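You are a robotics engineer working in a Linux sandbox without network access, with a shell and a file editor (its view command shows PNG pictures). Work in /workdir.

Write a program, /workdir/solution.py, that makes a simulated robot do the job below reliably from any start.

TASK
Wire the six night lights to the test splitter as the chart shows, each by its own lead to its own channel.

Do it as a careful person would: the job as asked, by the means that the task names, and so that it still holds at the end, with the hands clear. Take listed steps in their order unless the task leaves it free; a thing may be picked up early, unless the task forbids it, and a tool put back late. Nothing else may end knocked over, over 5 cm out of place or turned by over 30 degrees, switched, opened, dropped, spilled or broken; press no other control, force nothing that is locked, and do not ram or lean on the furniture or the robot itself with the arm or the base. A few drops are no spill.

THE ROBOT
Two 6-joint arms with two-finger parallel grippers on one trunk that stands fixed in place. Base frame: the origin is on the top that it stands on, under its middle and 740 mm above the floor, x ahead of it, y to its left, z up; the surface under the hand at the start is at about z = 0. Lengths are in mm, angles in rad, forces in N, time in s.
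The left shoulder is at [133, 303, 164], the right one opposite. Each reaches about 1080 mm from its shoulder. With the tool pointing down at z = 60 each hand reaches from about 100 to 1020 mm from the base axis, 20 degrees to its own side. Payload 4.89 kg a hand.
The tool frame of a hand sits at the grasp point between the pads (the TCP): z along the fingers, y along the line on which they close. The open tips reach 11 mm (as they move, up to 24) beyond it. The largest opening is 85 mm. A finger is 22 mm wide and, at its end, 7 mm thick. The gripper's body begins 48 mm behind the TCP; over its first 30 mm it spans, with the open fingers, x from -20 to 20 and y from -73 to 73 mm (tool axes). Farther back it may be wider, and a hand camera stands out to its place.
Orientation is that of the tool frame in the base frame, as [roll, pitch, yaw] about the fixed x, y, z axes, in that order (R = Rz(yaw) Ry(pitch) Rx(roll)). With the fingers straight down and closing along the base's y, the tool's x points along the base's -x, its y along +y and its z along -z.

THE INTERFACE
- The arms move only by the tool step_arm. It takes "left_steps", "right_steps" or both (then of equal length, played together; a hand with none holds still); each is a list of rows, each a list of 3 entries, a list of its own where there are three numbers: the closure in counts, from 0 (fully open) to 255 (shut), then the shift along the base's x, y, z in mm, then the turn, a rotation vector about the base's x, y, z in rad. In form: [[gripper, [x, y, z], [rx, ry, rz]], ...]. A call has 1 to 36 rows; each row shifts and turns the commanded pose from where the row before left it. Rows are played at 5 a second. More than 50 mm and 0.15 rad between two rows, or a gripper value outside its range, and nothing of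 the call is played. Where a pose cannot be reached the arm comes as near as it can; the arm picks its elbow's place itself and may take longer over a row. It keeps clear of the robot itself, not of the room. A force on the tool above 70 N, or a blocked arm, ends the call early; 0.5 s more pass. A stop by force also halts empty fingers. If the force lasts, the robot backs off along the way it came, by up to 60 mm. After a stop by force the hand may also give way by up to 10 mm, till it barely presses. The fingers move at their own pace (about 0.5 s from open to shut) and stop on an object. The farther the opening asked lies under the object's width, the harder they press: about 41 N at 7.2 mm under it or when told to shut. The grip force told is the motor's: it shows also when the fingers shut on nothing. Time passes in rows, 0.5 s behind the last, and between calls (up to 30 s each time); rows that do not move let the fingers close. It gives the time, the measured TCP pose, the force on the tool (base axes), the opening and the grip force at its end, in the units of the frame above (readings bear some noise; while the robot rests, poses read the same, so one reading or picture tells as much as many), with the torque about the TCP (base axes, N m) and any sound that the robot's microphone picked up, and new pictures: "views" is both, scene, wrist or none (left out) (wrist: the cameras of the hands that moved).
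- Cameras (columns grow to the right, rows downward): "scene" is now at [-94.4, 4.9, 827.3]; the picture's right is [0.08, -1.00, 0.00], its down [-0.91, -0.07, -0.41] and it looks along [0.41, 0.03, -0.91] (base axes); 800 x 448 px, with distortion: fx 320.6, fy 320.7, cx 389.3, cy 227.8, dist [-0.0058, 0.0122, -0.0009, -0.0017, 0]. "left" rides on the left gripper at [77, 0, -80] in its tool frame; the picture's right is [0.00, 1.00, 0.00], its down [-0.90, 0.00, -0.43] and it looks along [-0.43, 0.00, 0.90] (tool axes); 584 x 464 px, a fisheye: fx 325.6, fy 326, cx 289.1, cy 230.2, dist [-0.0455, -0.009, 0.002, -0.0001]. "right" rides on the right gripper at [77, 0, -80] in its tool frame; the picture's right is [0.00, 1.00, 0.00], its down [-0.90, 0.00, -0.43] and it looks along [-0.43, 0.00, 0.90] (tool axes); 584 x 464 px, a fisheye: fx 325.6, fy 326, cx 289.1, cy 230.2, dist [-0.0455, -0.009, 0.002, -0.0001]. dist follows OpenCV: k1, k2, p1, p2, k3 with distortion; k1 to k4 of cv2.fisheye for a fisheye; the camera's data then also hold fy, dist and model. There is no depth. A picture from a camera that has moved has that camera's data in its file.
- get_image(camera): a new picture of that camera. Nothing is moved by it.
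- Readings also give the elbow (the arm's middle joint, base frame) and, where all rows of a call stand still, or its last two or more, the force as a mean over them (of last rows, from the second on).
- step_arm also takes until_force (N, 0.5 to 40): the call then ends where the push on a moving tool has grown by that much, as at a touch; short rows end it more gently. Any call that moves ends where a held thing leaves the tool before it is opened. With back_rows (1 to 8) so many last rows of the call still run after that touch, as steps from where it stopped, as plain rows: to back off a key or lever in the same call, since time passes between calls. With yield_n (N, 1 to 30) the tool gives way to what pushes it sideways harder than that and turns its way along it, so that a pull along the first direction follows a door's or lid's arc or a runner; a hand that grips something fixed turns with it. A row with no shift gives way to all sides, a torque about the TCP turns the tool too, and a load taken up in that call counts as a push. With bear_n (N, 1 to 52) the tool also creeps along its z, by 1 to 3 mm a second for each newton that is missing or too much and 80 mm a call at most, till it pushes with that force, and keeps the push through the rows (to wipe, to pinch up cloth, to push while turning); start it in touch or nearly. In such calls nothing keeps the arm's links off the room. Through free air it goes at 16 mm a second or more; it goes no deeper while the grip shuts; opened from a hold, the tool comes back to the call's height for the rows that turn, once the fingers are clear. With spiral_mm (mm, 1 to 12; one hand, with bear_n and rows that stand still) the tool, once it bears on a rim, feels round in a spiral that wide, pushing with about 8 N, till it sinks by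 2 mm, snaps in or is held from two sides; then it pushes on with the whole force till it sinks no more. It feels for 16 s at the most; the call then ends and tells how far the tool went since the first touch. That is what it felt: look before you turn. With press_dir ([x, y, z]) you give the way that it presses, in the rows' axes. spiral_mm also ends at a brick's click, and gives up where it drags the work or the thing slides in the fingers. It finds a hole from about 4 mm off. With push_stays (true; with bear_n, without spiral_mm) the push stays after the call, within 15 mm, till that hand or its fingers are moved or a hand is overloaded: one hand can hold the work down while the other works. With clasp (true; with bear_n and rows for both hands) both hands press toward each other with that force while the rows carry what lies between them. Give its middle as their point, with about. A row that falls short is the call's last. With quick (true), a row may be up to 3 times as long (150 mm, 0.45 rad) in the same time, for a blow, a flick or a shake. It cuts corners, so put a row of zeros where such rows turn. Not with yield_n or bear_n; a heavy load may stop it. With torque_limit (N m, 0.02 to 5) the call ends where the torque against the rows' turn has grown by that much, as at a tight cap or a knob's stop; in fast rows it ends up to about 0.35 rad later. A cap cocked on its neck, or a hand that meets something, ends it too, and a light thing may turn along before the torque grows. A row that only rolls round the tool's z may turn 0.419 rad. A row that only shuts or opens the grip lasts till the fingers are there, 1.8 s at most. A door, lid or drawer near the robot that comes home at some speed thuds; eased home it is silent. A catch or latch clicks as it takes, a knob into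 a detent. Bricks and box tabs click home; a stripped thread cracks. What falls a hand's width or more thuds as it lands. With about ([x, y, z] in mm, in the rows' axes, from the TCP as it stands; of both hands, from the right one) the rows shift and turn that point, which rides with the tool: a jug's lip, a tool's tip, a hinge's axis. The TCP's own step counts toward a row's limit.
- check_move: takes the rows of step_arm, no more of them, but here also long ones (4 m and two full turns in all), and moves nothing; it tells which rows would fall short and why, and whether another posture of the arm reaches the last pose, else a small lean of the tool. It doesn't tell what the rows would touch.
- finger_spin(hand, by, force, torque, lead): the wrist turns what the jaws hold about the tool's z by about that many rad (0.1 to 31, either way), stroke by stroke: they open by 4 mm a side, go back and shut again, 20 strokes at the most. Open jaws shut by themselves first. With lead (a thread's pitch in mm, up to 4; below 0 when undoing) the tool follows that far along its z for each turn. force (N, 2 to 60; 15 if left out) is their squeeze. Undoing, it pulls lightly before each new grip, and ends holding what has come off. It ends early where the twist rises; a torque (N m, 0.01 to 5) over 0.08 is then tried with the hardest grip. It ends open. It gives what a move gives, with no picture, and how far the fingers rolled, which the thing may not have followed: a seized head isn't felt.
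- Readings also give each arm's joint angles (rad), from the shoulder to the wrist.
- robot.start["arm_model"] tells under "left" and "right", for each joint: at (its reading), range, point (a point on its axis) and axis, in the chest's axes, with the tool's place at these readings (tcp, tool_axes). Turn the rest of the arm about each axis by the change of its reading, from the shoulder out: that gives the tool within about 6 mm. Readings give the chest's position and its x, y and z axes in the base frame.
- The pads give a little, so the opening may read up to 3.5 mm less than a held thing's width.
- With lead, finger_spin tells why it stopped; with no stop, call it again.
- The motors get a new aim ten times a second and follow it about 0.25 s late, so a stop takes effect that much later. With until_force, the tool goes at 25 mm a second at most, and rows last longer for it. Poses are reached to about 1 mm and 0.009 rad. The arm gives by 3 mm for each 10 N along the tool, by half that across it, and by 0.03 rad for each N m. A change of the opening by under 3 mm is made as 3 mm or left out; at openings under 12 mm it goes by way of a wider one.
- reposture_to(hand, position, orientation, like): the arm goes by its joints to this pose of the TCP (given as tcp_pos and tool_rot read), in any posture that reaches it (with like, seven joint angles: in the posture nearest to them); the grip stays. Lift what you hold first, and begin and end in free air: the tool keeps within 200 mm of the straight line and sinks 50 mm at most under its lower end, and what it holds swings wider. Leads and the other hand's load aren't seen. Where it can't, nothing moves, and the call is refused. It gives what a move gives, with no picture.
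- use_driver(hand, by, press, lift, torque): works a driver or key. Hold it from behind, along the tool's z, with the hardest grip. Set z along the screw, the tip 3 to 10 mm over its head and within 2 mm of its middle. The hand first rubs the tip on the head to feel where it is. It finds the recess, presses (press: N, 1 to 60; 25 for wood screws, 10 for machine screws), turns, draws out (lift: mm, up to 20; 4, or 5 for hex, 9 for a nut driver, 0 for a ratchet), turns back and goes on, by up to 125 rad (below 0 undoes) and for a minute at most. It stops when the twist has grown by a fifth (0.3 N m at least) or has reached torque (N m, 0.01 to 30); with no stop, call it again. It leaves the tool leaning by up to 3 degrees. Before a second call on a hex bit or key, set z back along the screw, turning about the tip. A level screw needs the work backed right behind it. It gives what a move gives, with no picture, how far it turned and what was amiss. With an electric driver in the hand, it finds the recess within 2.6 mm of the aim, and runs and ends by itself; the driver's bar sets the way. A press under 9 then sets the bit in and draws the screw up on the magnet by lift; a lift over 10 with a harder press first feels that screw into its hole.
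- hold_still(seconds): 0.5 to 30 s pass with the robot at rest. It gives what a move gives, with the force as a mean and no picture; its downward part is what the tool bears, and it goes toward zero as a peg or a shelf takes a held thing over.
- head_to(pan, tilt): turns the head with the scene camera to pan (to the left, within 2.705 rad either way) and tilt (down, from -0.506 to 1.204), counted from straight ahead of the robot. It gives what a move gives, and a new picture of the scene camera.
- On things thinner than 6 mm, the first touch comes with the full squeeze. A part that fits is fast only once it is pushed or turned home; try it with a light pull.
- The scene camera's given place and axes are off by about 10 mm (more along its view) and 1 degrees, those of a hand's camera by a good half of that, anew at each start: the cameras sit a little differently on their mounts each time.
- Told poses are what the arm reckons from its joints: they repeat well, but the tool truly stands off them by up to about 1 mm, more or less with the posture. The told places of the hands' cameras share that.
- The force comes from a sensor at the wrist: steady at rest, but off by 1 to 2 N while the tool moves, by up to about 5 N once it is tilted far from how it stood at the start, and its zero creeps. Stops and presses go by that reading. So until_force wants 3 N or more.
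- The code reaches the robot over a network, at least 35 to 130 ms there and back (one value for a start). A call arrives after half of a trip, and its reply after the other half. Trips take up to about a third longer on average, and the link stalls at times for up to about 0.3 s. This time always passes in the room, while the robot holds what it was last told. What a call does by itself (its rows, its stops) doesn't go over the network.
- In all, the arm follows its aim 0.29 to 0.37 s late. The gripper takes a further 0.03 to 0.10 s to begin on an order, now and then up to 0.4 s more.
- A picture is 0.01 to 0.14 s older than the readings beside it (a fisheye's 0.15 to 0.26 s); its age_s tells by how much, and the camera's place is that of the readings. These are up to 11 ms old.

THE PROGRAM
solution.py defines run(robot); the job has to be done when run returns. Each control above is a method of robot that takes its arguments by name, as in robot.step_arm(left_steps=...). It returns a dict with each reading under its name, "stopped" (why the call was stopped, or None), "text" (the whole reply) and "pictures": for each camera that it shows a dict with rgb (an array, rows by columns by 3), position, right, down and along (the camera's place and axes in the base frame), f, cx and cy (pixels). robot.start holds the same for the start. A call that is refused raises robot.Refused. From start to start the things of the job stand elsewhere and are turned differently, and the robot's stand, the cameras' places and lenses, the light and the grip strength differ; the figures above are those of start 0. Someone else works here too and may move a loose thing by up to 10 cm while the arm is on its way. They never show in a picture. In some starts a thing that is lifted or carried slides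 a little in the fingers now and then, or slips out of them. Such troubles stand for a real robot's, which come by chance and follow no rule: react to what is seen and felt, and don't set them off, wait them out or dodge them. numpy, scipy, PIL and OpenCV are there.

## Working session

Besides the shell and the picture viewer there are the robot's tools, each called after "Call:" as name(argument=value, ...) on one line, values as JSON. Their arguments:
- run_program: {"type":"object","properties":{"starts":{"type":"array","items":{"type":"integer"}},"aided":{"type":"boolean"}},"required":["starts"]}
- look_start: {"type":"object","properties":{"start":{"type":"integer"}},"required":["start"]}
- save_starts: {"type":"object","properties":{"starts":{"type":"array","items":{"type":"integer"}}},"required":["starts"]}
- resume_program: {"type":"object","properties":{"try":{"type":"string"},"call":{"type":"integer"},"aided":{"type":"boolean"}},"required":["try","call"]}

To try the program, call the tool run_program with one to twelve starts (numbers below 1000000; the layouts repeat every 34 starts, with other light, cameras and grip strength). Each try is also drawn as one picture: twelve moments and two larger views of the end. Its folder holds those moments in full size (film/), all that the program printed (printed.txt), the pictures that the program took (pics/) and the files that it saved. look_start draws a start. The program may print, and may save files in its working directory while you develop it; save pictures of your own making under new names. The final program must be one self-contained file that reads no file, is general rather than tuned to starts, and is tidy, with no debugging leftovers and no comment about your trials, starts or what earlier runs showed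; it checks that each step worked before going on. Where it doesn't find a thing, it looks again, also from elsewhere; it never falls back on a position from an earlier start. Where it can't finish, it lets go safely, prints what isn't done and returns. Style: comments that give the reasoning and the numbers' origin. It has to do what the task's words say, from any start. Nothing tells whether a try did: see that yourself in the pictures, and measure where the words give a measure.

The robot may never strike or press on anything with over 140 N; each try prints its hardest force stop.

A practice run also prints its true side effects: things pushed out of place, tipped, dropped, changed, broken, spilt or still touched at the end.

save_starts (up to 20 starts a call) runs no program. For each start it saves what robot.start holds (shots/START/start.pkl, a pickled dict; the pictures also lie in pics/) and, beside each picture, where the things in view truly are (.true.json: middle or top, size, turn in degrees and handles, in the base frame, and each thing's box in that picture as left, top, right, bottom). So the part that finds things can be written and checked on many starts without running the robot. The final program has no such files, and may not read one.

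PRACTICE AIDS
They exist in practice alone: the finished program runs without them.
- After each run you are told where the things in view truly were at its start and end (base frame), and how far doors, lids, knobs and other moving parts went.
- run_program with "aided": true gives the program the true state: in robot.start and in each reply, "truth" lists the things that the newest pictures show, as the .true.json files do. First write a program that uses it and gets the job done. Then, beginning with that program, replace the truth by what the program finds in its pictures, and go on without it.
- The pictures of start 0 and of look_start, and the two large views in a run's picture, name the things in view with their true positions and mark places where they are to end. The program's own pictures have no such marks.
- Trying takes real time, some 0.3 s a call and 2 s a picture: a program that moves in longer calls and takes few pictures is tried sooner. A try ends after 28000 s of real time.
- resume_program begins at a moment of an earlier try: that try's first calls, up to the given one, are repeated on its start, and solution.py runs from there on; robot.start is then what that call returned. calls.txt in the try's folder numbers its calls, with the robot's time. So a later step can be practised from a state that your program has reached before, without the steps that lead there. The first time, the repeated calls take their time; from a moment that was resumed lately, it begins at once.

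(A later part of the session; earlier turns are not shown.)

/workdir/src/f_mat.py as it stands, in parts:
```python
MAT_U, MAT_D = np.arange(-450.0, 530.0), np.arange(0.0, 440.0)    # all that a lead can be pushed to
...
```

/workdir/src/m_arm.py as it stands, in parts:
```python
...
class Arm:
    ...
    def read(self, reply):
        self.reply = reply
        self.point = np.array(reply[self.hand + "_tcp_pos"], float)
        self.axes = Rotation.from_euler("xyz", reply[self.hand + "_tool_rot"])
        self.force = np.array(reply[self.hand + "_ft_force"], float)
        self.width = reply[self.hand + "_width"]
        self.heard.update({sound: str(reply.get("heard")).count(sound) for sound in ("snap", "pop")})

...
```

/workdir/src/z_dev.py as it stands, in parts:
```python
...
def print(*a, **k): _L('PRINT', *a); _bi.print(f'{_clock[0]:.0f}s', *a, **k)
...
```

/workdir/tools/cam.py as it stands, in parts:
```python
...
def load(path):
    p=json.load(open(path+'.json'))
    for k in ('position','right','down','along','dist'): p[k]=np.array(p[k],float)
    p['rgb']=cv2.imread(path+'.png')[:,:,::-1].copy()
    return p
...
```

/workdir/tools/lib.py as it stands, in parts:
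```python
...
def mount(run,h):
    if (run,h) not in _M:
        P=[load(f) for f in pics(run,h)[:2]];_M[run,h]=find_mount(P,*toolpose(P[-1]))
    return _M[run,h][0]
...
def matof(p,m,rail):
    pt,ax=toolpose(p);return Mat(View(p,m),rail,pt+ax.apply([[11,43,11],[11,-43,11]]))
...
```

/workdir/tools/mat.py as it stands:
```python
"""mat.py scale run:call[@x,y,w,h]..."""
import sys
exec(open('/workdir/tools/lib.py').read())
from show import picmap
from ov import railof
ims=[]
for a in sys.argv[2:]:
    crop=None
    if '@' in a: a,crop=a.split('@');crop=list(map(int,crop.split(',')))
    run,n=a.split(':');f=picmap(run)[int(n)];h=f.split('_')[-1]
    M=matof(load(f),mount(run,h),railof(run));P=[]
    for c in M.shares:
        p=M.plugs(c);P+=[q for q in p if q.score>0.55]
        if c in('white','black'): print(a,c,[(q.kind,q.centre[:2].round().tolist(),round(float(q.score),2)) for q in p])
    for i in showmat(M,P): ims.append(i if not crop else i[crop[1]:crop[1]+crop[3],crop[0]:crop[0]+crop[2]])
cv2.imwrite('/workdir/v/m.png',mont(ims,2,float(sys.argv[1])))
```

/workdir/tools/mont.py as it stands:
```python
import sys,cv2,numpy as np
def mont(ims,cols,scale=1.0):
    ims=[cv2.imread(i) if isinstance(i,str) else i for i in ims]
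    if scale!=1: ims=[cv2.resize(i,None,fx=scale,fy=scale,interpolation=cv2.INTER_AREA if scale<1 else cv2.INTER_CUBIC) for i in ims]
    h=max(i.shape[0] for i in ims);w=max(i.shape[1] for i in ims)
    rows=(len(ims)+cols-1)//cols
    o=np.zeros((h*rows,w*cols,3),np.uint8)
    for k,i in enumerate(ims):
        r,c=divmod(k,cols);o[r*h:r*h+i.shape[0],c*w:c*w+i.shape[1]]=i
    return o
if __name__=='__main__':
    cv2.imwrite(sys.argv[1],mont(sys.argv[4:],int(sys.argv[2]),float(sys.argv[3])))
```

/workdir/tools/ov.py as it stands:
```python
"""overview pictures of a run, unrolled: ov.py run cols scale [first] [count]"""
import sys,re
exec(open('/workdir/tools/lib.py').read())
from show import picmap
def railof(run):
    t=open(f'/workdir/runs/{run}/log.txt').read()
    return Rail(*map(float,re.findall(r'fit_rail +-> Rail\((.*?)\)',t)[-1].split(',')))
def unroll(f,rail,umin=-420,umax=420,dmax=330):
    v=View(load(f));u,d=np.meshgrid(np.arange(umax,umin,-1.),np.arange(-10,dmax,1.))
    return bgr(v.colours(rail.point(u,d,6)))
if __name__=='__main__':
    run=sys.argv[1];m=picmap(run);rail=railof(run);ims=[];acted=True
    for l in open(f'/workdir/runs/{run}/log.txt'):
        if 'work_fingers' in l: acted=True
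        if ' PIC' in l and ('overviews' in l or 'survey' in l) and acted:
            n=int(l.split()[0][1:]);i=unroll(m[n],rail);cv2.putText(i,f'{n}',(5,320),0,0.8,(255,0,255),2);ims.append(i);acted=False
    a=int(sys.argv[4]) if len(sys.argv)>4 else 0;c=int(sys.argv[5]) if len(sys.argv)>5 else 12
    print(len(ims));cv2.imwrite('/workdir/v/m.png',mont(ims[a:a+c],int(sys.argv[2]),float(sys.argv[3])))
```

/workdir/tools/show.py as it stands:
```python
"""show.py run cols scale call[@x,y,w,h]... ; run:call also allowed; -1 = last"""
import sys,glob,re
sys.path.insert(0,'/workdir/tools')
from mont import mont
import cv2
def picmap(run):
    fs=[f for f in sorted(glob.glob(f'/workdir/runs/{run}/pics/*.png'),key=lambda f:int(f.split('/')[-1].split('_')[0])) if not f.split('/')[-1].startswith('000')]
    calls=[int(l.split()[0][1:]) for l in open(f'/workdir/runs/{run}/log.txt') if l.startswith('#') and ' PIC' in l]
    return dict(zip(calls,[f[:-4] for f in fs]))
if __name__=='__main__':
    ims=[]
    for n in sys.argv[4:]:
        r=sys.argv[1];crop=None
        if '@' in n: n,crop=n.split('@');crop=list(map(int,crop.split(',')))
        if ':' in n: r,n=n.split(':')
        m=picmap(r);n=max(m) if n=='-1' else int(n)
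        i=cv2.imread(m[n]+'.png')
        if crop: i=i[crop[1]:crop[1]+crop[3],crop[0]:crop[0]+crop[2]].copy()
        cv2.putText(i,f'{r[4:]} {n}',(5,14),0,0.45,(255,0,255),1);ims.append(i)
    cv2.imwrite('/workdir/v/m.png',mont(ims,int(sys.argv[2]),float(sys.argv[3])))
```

```bash
cd /workdir && cat > tools/t_under.py <<'EOF'
import sys
exec(open('/workdir/tools/lib.py').read())
from show import picmap
from ov import railof,unroll
ims=[]
for run in sys.argv[1:]:
    L=open(f'/workdir/runs/{run}/log.txt').read().split('\n');m=picmap(run);rail=railof(run)
    n=next(int(l.split()[0][1:]) for l in L if 'survey' in l and ' PIC' in l);f=m[n];h=f.split('_')[-1]
    M=matof(load(f),mount(run,h),rail)
    k=cv2.getStructuringElement(cv2.MORPH_ELLIPSE,(15,15))
    S={c:(np.minimum(s,M.clutter)>0.5).astype(np.uint8) for c,s in M.shares.items()}
    S={c:s*(np.abs(MAT_U)<390)*(MAT_D[:,None]>15) for c,s in S.items()}
    for c in S:
        p,_=ndimage.label(S[c]);S[c]=((np.bincount(p.ravel())[p]>70)&(p>0)).astype(np.uint8)
    out=[]
    for a in S:
        cl=cv2.morphologyEx(S[a],cv2.MORPH_CLOSE,k)&(1-S[a])
        for b in S:
            v=(cl&S[b]).sum()
            if a!=b and v>2: out.append(f'{a}<{b}:{v}')
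    print(run,out)
    i=unroll(f,rail,-420,420,360);cv2.putText(i,run[4:],(5,350),0,1.0,(255,0,255),2);ims.append(i)
cv2.imwrite('/workdir/v/m.png',mont(ims,3,0.7))
EOF
python3 tools/t_under.py 013_start{0,2,5,7,11,16,26} 014_start{1,3,4,9,12,13,14,17,23,30,32}
```

```text
013_start0 []
013_start2 []
013_start5 []
013_start7 ['white<black:4']
013_start11 ['black<white:65']
013_start16 []
013_start26 []
014_start1 ['black<white:7']
014_start3 ['white<black:7']
014_start4 ['white<red:53']
014_start9 ['black<white:20', 'white<black:21']
014_start12 ['black<white:5', 'white<black:25']
014_start13 ['white<black:77']
014_start14 ['black<green:59']
014_start17 []
014_start23 ['white<black:6']
014_start30 ['red<green:8', 'black<white:17']
014_start32 ['white<black:4']
```

View /workdir/v/m.png

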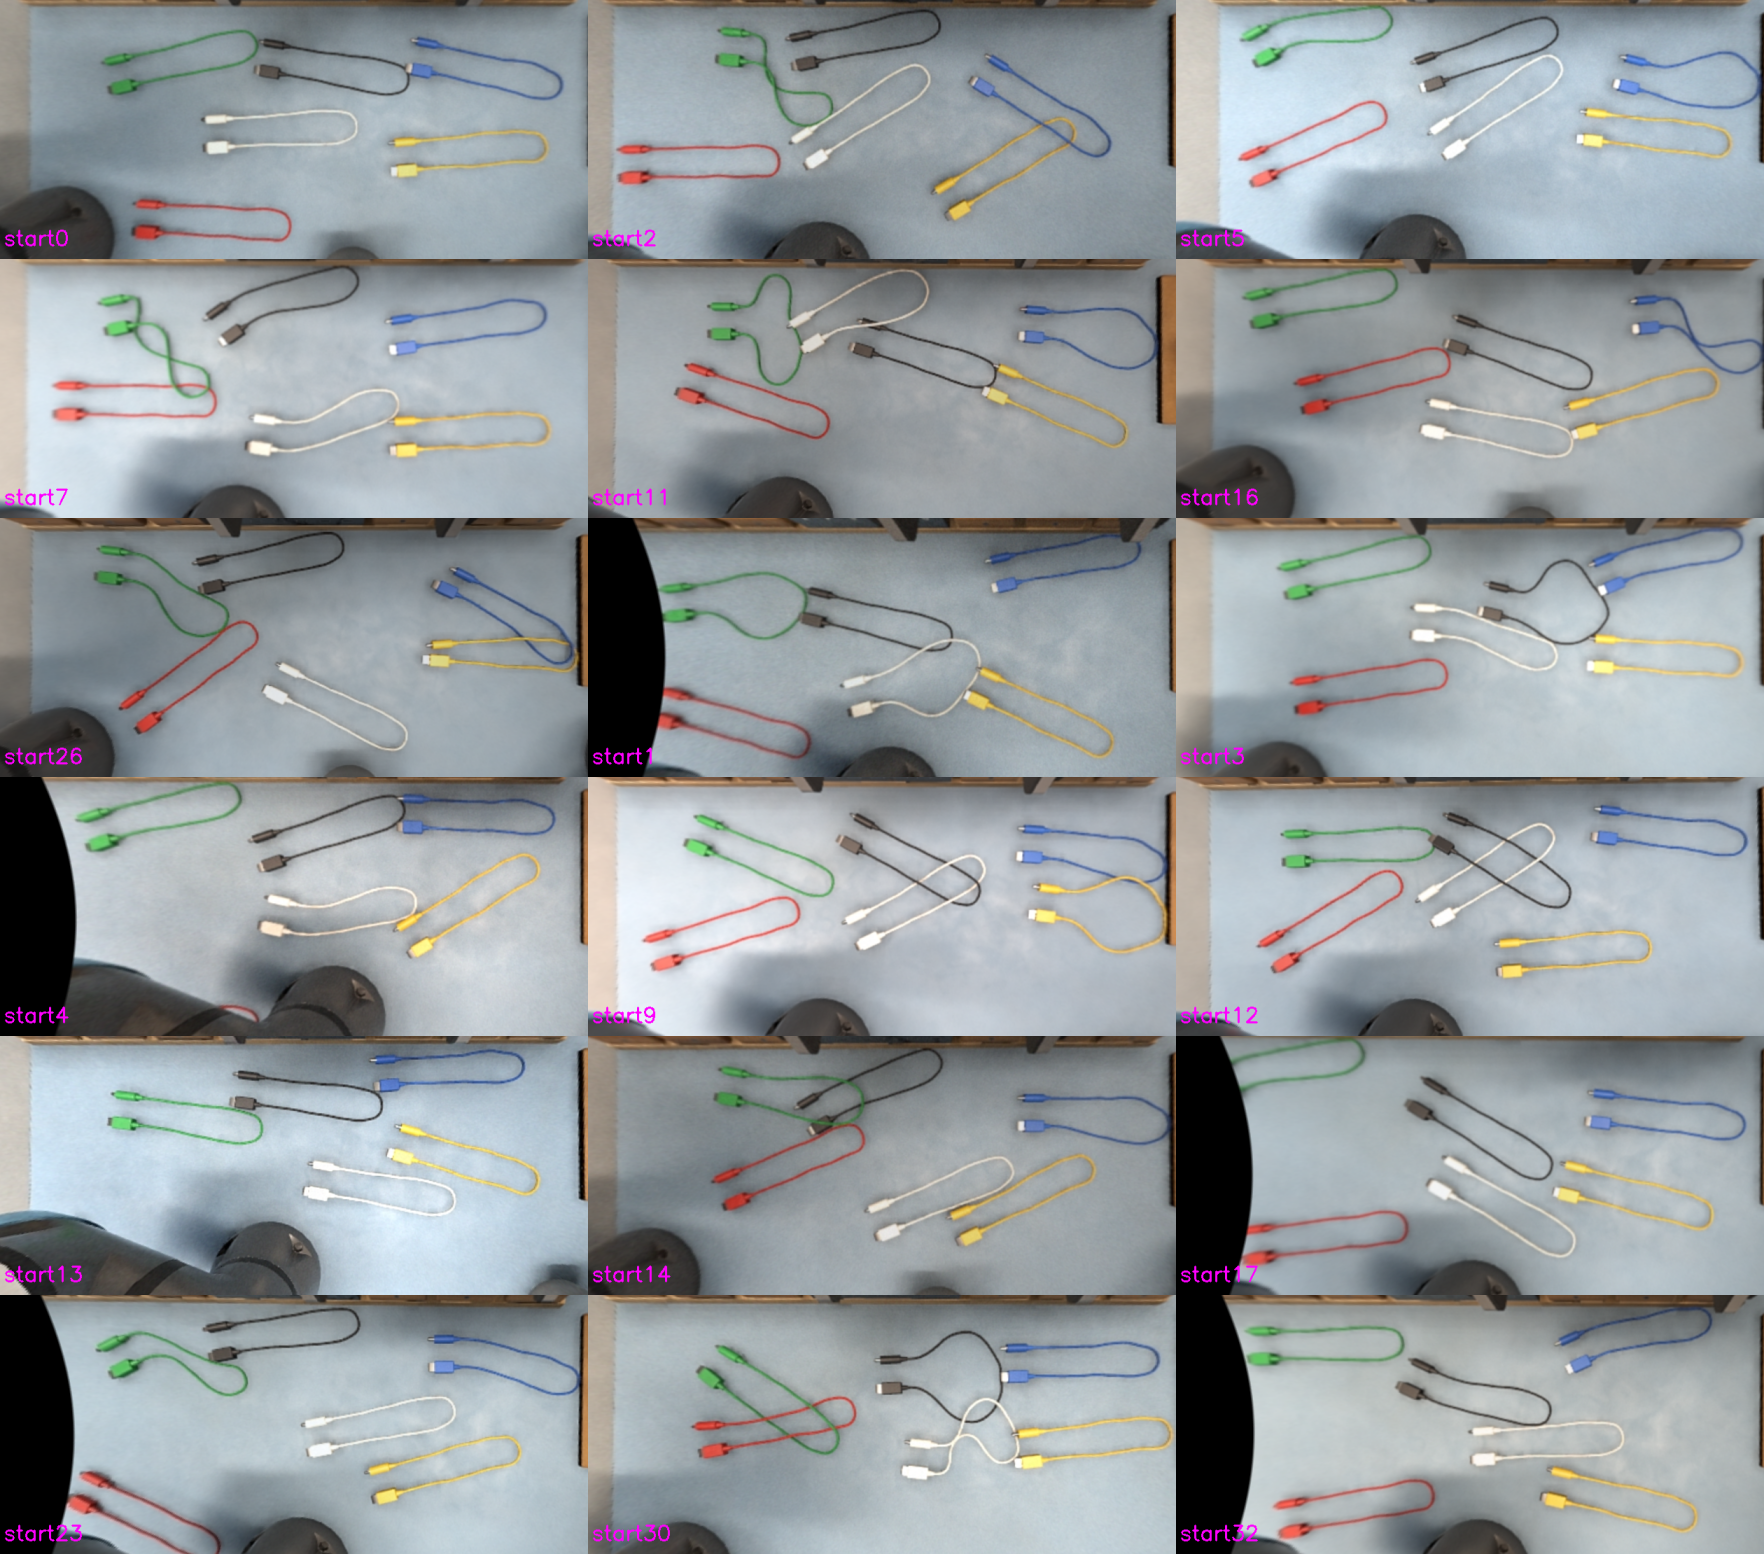

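```bash
cd /workdir && grep -h "= filled" runs/01[34]*/log.txt | awk '{k=$3" "$4; v[k]=v[k] sprintf(" %.2f",$6)} END{for(k in v) print k, v[k]}' | sort; python3 tools/mat.py 1.5 014_start30:363@0,0,620,120 014_start30:366@0,0,620,120 $(grep -B3 "filled  black 1" runs/014_start1/log.txt | grep PIC | head -1 | awk '{print "014_start1:" substr($1,2) "@0,0,620,120"}') >/dev/null; cp v/m.png v/m2.png; python3 tools/show.py 014_start30 2 1.3 363 366; python3 -c "
import cv2,numpy as np
a=cv2.imread('/workdir/v/m2.png');b=cv2.imread('/workdir/v/m.png');w=max(a.shape[1],b.shape[1])
cv2.imwrite('/workdir/v/m.png',np.vstack([np.pad(i,((0,0),(0,w-i.shape[1]),(0,0))) for i in (a,b)]))"
```

```text
black 1  0.00 0.20 0.00 0.10 0.08 0.07 0.01 0.03 0.00 0.00
black 6  0.84 0.83 0.74 0.80 0.78 0.82 0.82 0.83 0.68 0.79
blue 0  1.00 0.45 1.00 1.00 1.00 1.00 1.00 1.00 1.00 1.00 0.00 1.00 1.00
blue 8  1.00 1.00 1.00 1.00 1.00 1.00 1.00 0.99 1.00 1.00 1.00 1.00 1.00 1.00
green 11  1.00 1.00 1.00 1.00 1.00 1.00 1.00 0.90 0.95 1.00 1.00
green 3  1.00 1.00 1.00 1.00 1.00 1.00 1.00 1.00 1.00 1.00 1.00 1.00 1.00
red 2  1.00 1.00 1.00 1.00 1.00 1.00 1.00 1.00 1.00 1.00 1.00 1.00
red 7  1.00 1.00 1.00 1.00 1.00 1.00 0.98 1.00 1.00 1.00 1.00 1.00
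white 10  1.00 1.00 1.00 1.00 1.00 1.00 1.00 1.00 1.00 0.97 0.99
white 5  1.00 1.00 1.00 0.71 0.51 1.00 1.00 1.00 0.77 1.00
yellow 4  0.90 0.89 0.99 0.73 0.70 0.57 0.89 1.00 0.69 0.81
yellow 9  0.98 0.99 1.00 0.97 0.99 0.98 1.00 0.99 0.92 0.94
```

View /workdir/v/m.png

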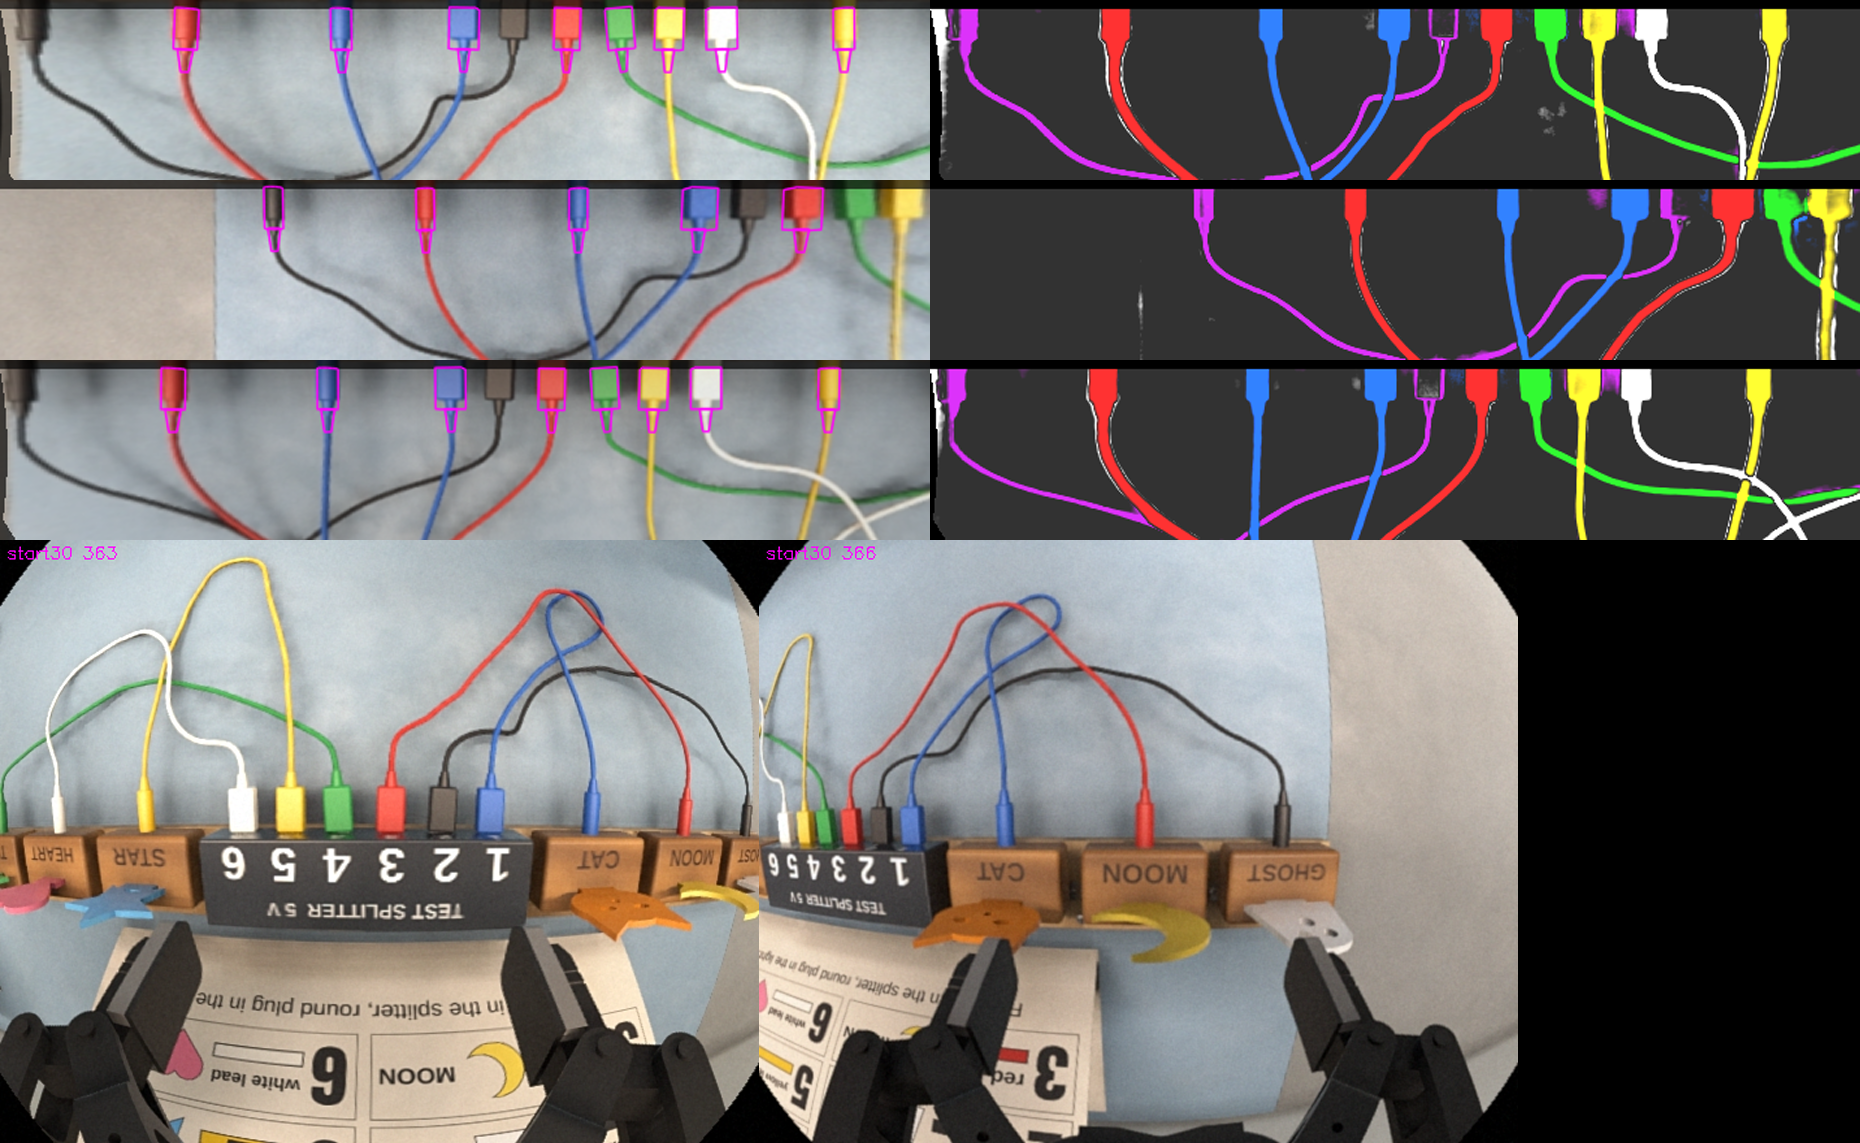

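```bash
cd /workdir && ls && wc -l src/*.py && cat tools/build.sh && cat src/a_head.py src/b_rail.py
```

```text
old
pics
runs
shots
solution.py
src
start0
tools
v
  123 src/a_head.py
   29 src/b_rail.py
   57 src/c_mount.py
   65 src/d_sockets.py
   44 src/e_chart.py
  176 src/f_mat.py
  182 src/m_arm.py
  106 src/n_holds.py
  175 src/o_bench.py
  358 src/p_job.py
   90 src/z_dev.py
 1405 total
#!/bin/bash
cd /workdir
if [ "$1" = final ]; then cat src/[a-y]_*.py > solution.py; else cat src/[a-z]_*.py > solution.py; fi
python3 -m py_compile solution.py && (python3 -m pyflakes solution.py 2>/dev/null; wc -l solution.py); rm -rf __pycache__
"""Wire six night lights to the test splitter as the chart shows.

The head camera finds the rail with the splitter and reads the chart.  Then, over and over:
look at the leads, choose a plug, take it from above, carry it to its socket and push it in
till it snaps.  A plug that can't be taken where it lies is first towed clear by its own cord.

Lengths are in mm, forces in N and angles in rad, in the base frame unless said otherwise.
The sizes of the rail, the plugs and the fingers were measured in hand-camera pictures.
"""
import collections
import functools
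import itertools

import cv2
import numpy as np
from scipy import ndimage
from scipy.optimize import least_squares, linear_sum_assignment
from scipy.spatial.transform import Rotation

# The rail, in its own frame: u runs to the left from the splitter's middle and d from the
# sockets' common front face toward the robot.
PORT_U = 31.0 * (2.5 - np.arange(6))             # channels 1 to 6
LIGHT_U = np.array([338.0, 245.0, 152.0, -152.0, -245.0, -338.0])
SOCKET_U, SOCKET_Z = np.concatenate([PORT_U, LIGHT_U]), 33.0
RAIL_HALF, RAIL_TOP = 382.0, 57.0                # the splitter is the rail's highest block
FIGURE_D, FIGURE_TOP = -36.0, 130.0              # the lights' flat figures stand behind the face

# A plug, along its axis from the middle of its body.
BODY_HALF, TIP_END, SLEEVE_END = 13.5, 22.5, -23.5
PLUG_WIDTH = {"flat": 17.0, "round": 12.0}
PLUG_HEIGHT = {"flat": 11.0, "round": 12.0}
CORD_RADIUS, CORD_LENGTH = 2.0, 385.0

# The fingers.  Nearly shut, their tips reach farthest beyond the TCP.
FINGER_HALF, FINGER_THICK, FINGER_REACH, FULL_OPENING = 11.0, 7.0, 23.7, 85.0
EMPTY = 1.3                                      # shut on nothing, they read under 1 mm

UP = np.array([0.0, 0.0, 1.0])


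def heading(yaw):
    return np.array([np.cos(yaw), np.sin(yaw), 0.0])


def beside(yaw):
    return np.array([-np.sin(yaw), np.cos(yaw), 0.0])


def wrap(angle):
    return (angle + np.pi) % (2 * np.pi) - np.pi


def norm(vectors):
    return np.linalg.norm(vectors, axis=-1)


def sample(image, pixels):
    """Bilinear values of a float image at an array of (column, row) pairs."""
    pixels = np.asarray(pixels, np.float32)
    flat = pixels.reshape(-1, 2)
    grid = np.resize(flat, (len(flat) // 1024 + 1, 1024, 2))     # remap wants sides under 32767
    values = cv2.remap(image, grid[..., 0], grid[..., 1], cv2.INTER_LINEAR)
    return values.reshape(-1, *image.shape[2:])[:len(flat)].reshape(pixels.shape[:-1] + image.shape[2:])


class View:
    """A picture with its camera; mount is the correction (shift, turn) in the camera's axes."""

    def __init__(self, picture, mount=np.zeros(6)):
        self.picture = picture
        self.rgb = np.asarray(picture["rgb"], np.float32)
        told = np.column_stack([picture[key] for key in ("right", "down", "along")])
        self.position = np.asarray(picture["position"], float) + told @ mount[:3]
        self.axes = told @ Rotation.from_rotvec(mount[3:]).as_matrix()
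        self.focus = np.array([picture["f"], picture.get("fy", picture["f"])])
        self.centre = np.array([picture["cx"], picture["cy"]])
        self.dist = np.asarray(picture.get("dist", np.zeros(5)), float)
        self.fisheye = picture.get("model") == "fisheye"

    def project(self, points):
        x, y, z = np.moveaxis((np.asarray(points, float) - self.position) @ self.axes, -1, 0)
        k = self.dist
        if self.fisheye:
            radius = np.maximum(np.hypot(x, y), 1e-9)
            angle = np.minimum(np.arctan2(radius, z), 1.5)       # the lens formula folds back beyond
            square = angle * angle
            scale = angle * (1 + square * (k[0] + square * (k[1] + square * (k[2] + square * k[3])))) / radius
            x, y = x * scale, y * scale
        else:
            x, y = x / np.maximum(z, 1.0), y / np.maximum(z, 1.0)
            square = x * x + y * y
            scale = 1 + square * (k[0] + square * (k[1] + square * k[4]))
            x, y = (x * scale + 2 * k[2] * x * y + k[3] * (square + 2 * x * x),
                    y * scale + 2 * k[3] * x * y + k[2] * (square + 2 * y * y))
        return np.stack([x, y], -1) * self.focus + self.centre

    def colours(self, points):
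        return sample(self.rgb, self.project(points))

    def slide_to_height(self, points, z):
        """Where the lines of sight through these points reach the height z."""
        rays = np.asarray(points, float) - self.position
        return self.position + rays * ((z - self.position[2]) / rays[..., 2:])


class Rail:
    """The rail's place: the middle of the splitter's front foot, and the way into the sockets."""

    def __init__(self, x, y, yaw):
        self.origin, self.yaw = np.array([x, y, 0.0]), yaw

    def point(self, u, d, z):
        u, d, z = (np.asarray(value, float)[..., None] for value in (u, d, z))
        return self.origin + u * beside(self.yaw) - d * heading(self.yaw) + z * UP

    def local(self, points):
        offset = np.asarray(points, float) - self.origin
        return offset @ beside(self.yaw), -offset @ heading(self.yaw)

    def moved(self, u, d, turn=0.0):
        return Rail(*self.point(u, d, 0)[:2], self.yaw + turn)


def find_rail(view):
    """The rail in a head picture, to about 15 mm: a dark block with three wooden ones a side."""
    step = 3.0
    u, d = np.meshgrid(np.arange(-1100, 1100, step), np.arange(-350, 250, step))
    block_u, block_d = np.meshgrid(np.arange(-420, 421, step), np.arange(-57, 58, step))
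    on_top = (block_d < 12) & (block_d > -30)     # tops and front faces, short of the figures
    lights = on_top & (np.abs(block_u[..., None] - LIGHT_U).min(-1) < 36)
    splitter = (block_d < 15) & (block_d > -52) & (np.abs(block_u) < 95)
    around = ((block_d > 38) | (np.abs(block_u) > 395) & on_top
              | (block_d < -48) & (np.abs(block_u) > 250))
    best = (-np.inf, None)
    for yaw in np.radians(np.arange(-20, 20.1, 1.0)):
        frame = Rail(400.0, 200.0, yaw)
        rgb = view.colours(frame.point(u, d, RAIL_TOP - 4)) + 4
        bright = rgb.sum(-1)
        warmth = np.log(rgb[..., 0] / rgb[..., 2])
        wood = np.clip((warmth - 0.35) / 0.3, 0, 1) * (rgb[..., 0] > 1.15 * rgb[..., 1])
        dark = np.clip(2.0 - 2.5 * bright / np.percentile(bright, 75), 0, 1) * (1 - wood) * (bright > 13)
        score = sum(cv2.matchTemplate(image.astype(np.float32), weights.astype(np.float32), cv2.TM_CCORR)
                    for image, weights in ((wood, lights / lights.sum() - around / around.sum()
                                            - 0.5 * splitter / splitter.sum()),
                                           (dark, 0.5 * splitter / splitter.sum() - 0.3 * around / around.sum())))
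        row, column = np.unravel_index(score.argmax(), score.shape)
        if score.max() > best[0]:
            x, y, _ = frame.point(u[0, column] - block_u[0, 0], d[row, 0] - block_d[0, 0], 0)
            best = (score.max(), Rail(x, y, yaw))
    return best[1]
```

```bash
cd /workdir && cat src/c_mount.py src/d_sockets.py src/e_chart.py
```

```text
# The four edges of an open finger's pad that the hand camera sees against the room (tool frame).
PAD_EDGES = np.array([[[11.0, 48.95, 2.0], [11.0, 48.95, 7.0]], [[9.5, 48.2, 10.2], [9.5, 44.0, 10.15]],
                      [[6.5, 42.65, 11.85], [-6.5, 42.65, 11.85]], [[-10.7, 42.45, 6.0], [-10.7, 42.4, -23.0]]])
PAD_MIDDLE = np.array([0.0, 46.0, -5.0])
MOUNT_SPREAD = np.array([3.3, 3.3, 6.6, 0.007, 0.007, 0.007])   # of a hand camera about its told place


def outline_steps(grey, pixels, normals, reach):
    """How far along each normal the picture brightens fastest, and how fast."""
    steps = np.arange(-reach, reach + 0.01, 0.25)
    profile = sample(grey, pixels[:, None] + steps[:, None] * normals[:, None])
    slope = ndimage.gaussian_filter1d(profile, 3.0, axis=1, order=1, mode="nearest")
    peak = np.maximum(slope - 0.6 * slope.max(1, keepdims=True), 0) + 1e-9
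    return peak @ steps / peak.sum(1), slope.max(1)


def find_mount(pictures, point, axes):
    """The hand camera's true seat, from where it sees its own open fingers.

    The fingers stay put in all of an arm's pictures, so each pixel's brightest value gives
    them a light ground.  point and axes are the tool's pose in the last picture.
    """
    grey = np.max([np.asarray(picture["rgb"], np.float32).mean(-1) for picture in pictures], axis=0)
    edges = [np.linspace(*edge, int(norm(edge[1] - edge[0])) + 4) for edge in PAD_EDGES]
    local = np.concatenate([np.stack([line, line + (line[1] - line[0]) / 10, 0 * line + PAD_MIDDLE], 1)
                            for line in edges])
    outline = point + axes.apply(np.concatenate([local, local * [1, -1, 1]]).reshape(-1, 3)).reshape(-1, 3, 3)

    def seen(mount):
        pixels, ahead, middle = np.moveaxis(View(pictures[-1], mount).project(outline), 1, 0)
        normals = (ahead - pixels)[:, ::-1] * [1, -1] / norm(ahead - pixels)[:, None]
        return pixels, normals * np.sign(np.sum(normals * (pixels - middle), 1))[:, None]

    soft = np.sqrt(cv2.GaussianBlur(grey, (0, 0), 1.2))
    shifts = np.mgrid[-50:51:1.5, -50:51:1.5].reshape(2, -1).T
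    guesses = []
    for along in np.arange(-21.0, 21.1, 1.5):
        pixels, normals = seen(np.array([0, 0, along, 0, 0, 0]))
        moved = pixels + shifts[:, None]
        contrast = np.minimum(sample(soft, moved + 2 * normals) - sample(soft, moved - 2 * normals), 3).mean(1)
        guesses.append((contrast.max(), along, pixels + shifts[contrast.argmax()], normals))
    _, along, pixels, normals = max(guesses, key=lambda guess: guess[0])
    mount = np.array([0, 0, along, 0, 0, 0])
    for reach in (5.0, 3.0, 2.5):
        steps, strength = outline_steps(grey, pixels, normals, reach)
        found, weights = pixels + steps[:, None] * normals, np.clip(strength / 2, 0, 1)

        def misses(trial):
            return weights * np.sum((seen(trial)[0] - found) * normals, 1)

        # Neighbouring edge points err together, so each counts as good to only half a pixel.
        mount = least_squares(lambda trial: np.concatenate([np.arctan(2 * misses(trial)), trial / MOUNT_SPREAD]),
                              mount, x_scale=MOUNT_SPREAD).x
        pixels, normals = seen(mount)
    return mount, np.mean((weights > 0.5) & (np.abs(misses(mount)) < 0.7))


FACE_STEP = 0.4           # mm a pixel when the rail's face is unrolled


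def socket_pattern(flat):
    """A socket as seen from the front: a dark hole, a thin light rim, and the face around."""
    u, z = np.meshgrid(np.arange(-22, 23) if flat else np.arange(-13, 14), np.arange(-13, 14))
    u, z = np.abs(u) * FACE_STEP, np.abs(z) * FACE_STEP
    outside = np.maximum(u - 7.0, z - 3.0) if flat else np.hypot(u, z) - 3.0
    rim, hole = np.exp(-(outside / 0.7) ** 2), np.clip(-outside / 0.8, 0, 1)
    return (rim - 0.3 * hole if flat else 0.4 * rim - hole).astype(np.float32)


def face_match(view, rail, u, z, flat):
    """How much each place of the face, on the grid u by z, looks like a socket's middle."""
    pattern = socket_pattern(flat)
    u, z = (line[0] + FACE_STEP * (np.arange(len(line) + size - 1) - size // 2)
            for line, size in ((u, pattern.shape[1]), (z, pattern.shape[0])))
    grey = view.colours(rail.point(u[None], 0, z[:, None])).mean(-1)
    return cv2.matchTemplate(grey, pattern, cv2.TM_CCOEFF_NORMED)


def find_socket(view, rail, socket, reach):
    """A socket's middle, if it shows within reach of where the rail has it."""
    steps = np.arange(-reach, reach, FACE_STEP)
    match = face_match(view, rail, SOCKET_U[socket] + steps, SOCKET_Z + steps, socket < 6)
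    if match.max() < 0.6:
        return None
    row, column = ndimage.center_of_mass(np.maximum(match - 0.85 * match.max(), 0))
    on_face = rail.point(SOCKET_U[socket] + FACE_STEP * column - reach, 0, SOCKET_Z + FACE_STEP * row - reach)
    return view.slide_to_height(on_face, SOCKET_Z)


def fit_rail(view, rough):
    """The rail to under 1 mm, from all the sockets in a hand picture; None if too few show.

    The ports alone would fit one place along as well, so a light's socket has to be among them.
    """
    u, z = np.arange(-420, 420, FACE_STEP), np.arange(SOCKET_Z - 24, SOCKET_Z + 24, FACE_STEP)
    trials = np.mgrid[-40:40:1.0, -5:5:1.0, -0.08:0.08:0.004].reshape(3, -1, 1)
    best = (-np.inf, None)
    for depth in np.arange(-50, 51, 10):
        plane = rough.moved(0, depth)
        eye_u, eye_d = plane.local(view.position)
        socket_d = trials[1] + trials[2] * SOCKET_U
        stretch = eye_d / (eye_d - socket_d)      # along the line of sight, onto the unrolled plane
        pixels = np.stack([eye_u + stretch * (trials[0] + SOCKET_U - eye_u) - u[0],
                           view.position[2] + stretch * (SOCKET_Z - view.position[2]) - z[0]], -1) / FACE_STEP
        score = sum(np.maximum(sample(face_match(view, plane, u, z, flat), pixels[:, part]) - 0.3, 0).sum(1)
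                    for flat, part in ((True, slice(6)), (False, slice(6, 12))))
        if score.max() > best[0]:
            best = (score.max(), plane.moved(*trials[:, score.argmax(), 0]))
    rail = best[1]
    for reach in (3.0, 2.0):
        found = {socket: point for socket in range(12)
                 if (point := find_socket(view, rail, socket, reach)) is not None}
        if len(found) < 5 or max(found) < 6:
            return None
        points = np.array(list(found.values()))
        weights = (150 / norm(points - view.position)[:, None]) ** 2
        rail = Rail(*least_squares(
            lambda place: (weights * (Rail(*place).point(SOCKET_U[list(found)], 0, SOCKET_Z) - points)).ravel(),
            [*rail.origin[:2], rail.yaw], loss="soft_l1", f_scale=0.3).x)
    return rail


CHART_D, CHART_LEAN = -90.0, np.radians(30)      # the chart's foot behind the rail's face, and its slope
# Its six cells (u, up the sheet): channels 1 to 3 down the left, 4 to 6 down the right.
CHART_CELLS = np.array([[u, w] for u in (137.0, -70.0) for w in (224.5, 160.0, 95.5)])
SWATCH_SIZE, ICON_SIZE, ICON_OFFSET = np.array([50, 6]), np.array([32, 32]), np.array([-55.5, 8.0])
# The printed swatches against the paper: log of brightness, of red / green and of blue / green.
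SWATCHES = {"red": (-0.9, 1.0, 0.0), "yellow": (-0.4, 0.15, -1.0), "green": (-0.9, -0.7, -0.55),
            "blue": (-0.8, -0.45, 0.6), "black": (-1.5, 0.0, 0.05), "white": (0.0, 0.0, 0.05)}


def log_colour(rgb):
    """Log of brightness, of red / green and of blue / green; light and shade move only the first."""
    logs = np.log(rgb + 6)
    return np.stack([logs.mean(-1), logs[..., 0] - logs[..., 1], logs[..., 2] - logs[..., 1]], -1)


def read_chart(view, rail):
    """{lead's colour: (channel's socket, light's socket)} from a head picture, or None.

    A swatch names the lead.  An icon has the colour of the figure on its light.
    """
    u, w = np.meshgrid(np.arange(-280.0, 280.0), np.arange(20.0, 340.0))
    sheet = log_colour(view.colours(rail.point(u, CHART_D - w * np.sin(CHART_LEAN), w * np.cos(CHART_LEAN))))
    middle = sheet[60:260, 130:430].reshape(-1, 3)
    paper = np.median(middle[middle[:, 0] > np.median(middle[:, 0])], axis=0)
    sheet -= paper
    swatches, icons = (cv2.blur(sheet, tuple(size)) for size in (SWATCH_SIZE, ICON_SIZE))
    places = CHART_CELLS - [u[0, 0], w[0, 0]] + np.mgrid[-70:71, -40:41].reshape(2, -1).T[:, None]
    ink = norm(sample(swatches, places)).sum(1) + norm(sample(icons, places + ICON_OFFSET)[..., 1:]).sum(1)
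    places = places[ink.argmax()]
    unlike = norm(sample(swatches, places)[:, None] - np.array(list(SWATCHES.values())))
    channels, leads = linear_sum_assignment(unlike)

    tints = sample(icons, places + ICON_OFFSET)[:, 1:]
    grid_u, grid_z = np.mgrid[-25:26, 65:115].reshape(2, -1)
    figures = (log_colour(view.colours(rail.point(LIGHT_U[:, None] + grid_u, FIGURE_D, grid_z))) - paper)[..., 1:]
    # The share of a figure's box in an icon's hue.  The white icon has none and takes the light that is left.
    along = np.einsum("lpc,ic->ilp", figures, tints / norm(tints)[:, None])
    alike = np.mean((along > 0.5) & (along > 0.95 * norm(figures)), axis=-1) * (norm(tints) > 0.15)[:, None]
    lights = linear_sum_assignment(-alike)[1]
    if unlike[channels, leads].max() > 0.9 or np.sort(alike[channels, lights])[1] < 0.1:
        return None
    return {list(SWATCHES)[lead]: (int(channel), 6 + int(light)) for channel, lead, light in zip(channels, leads, lights)}
```

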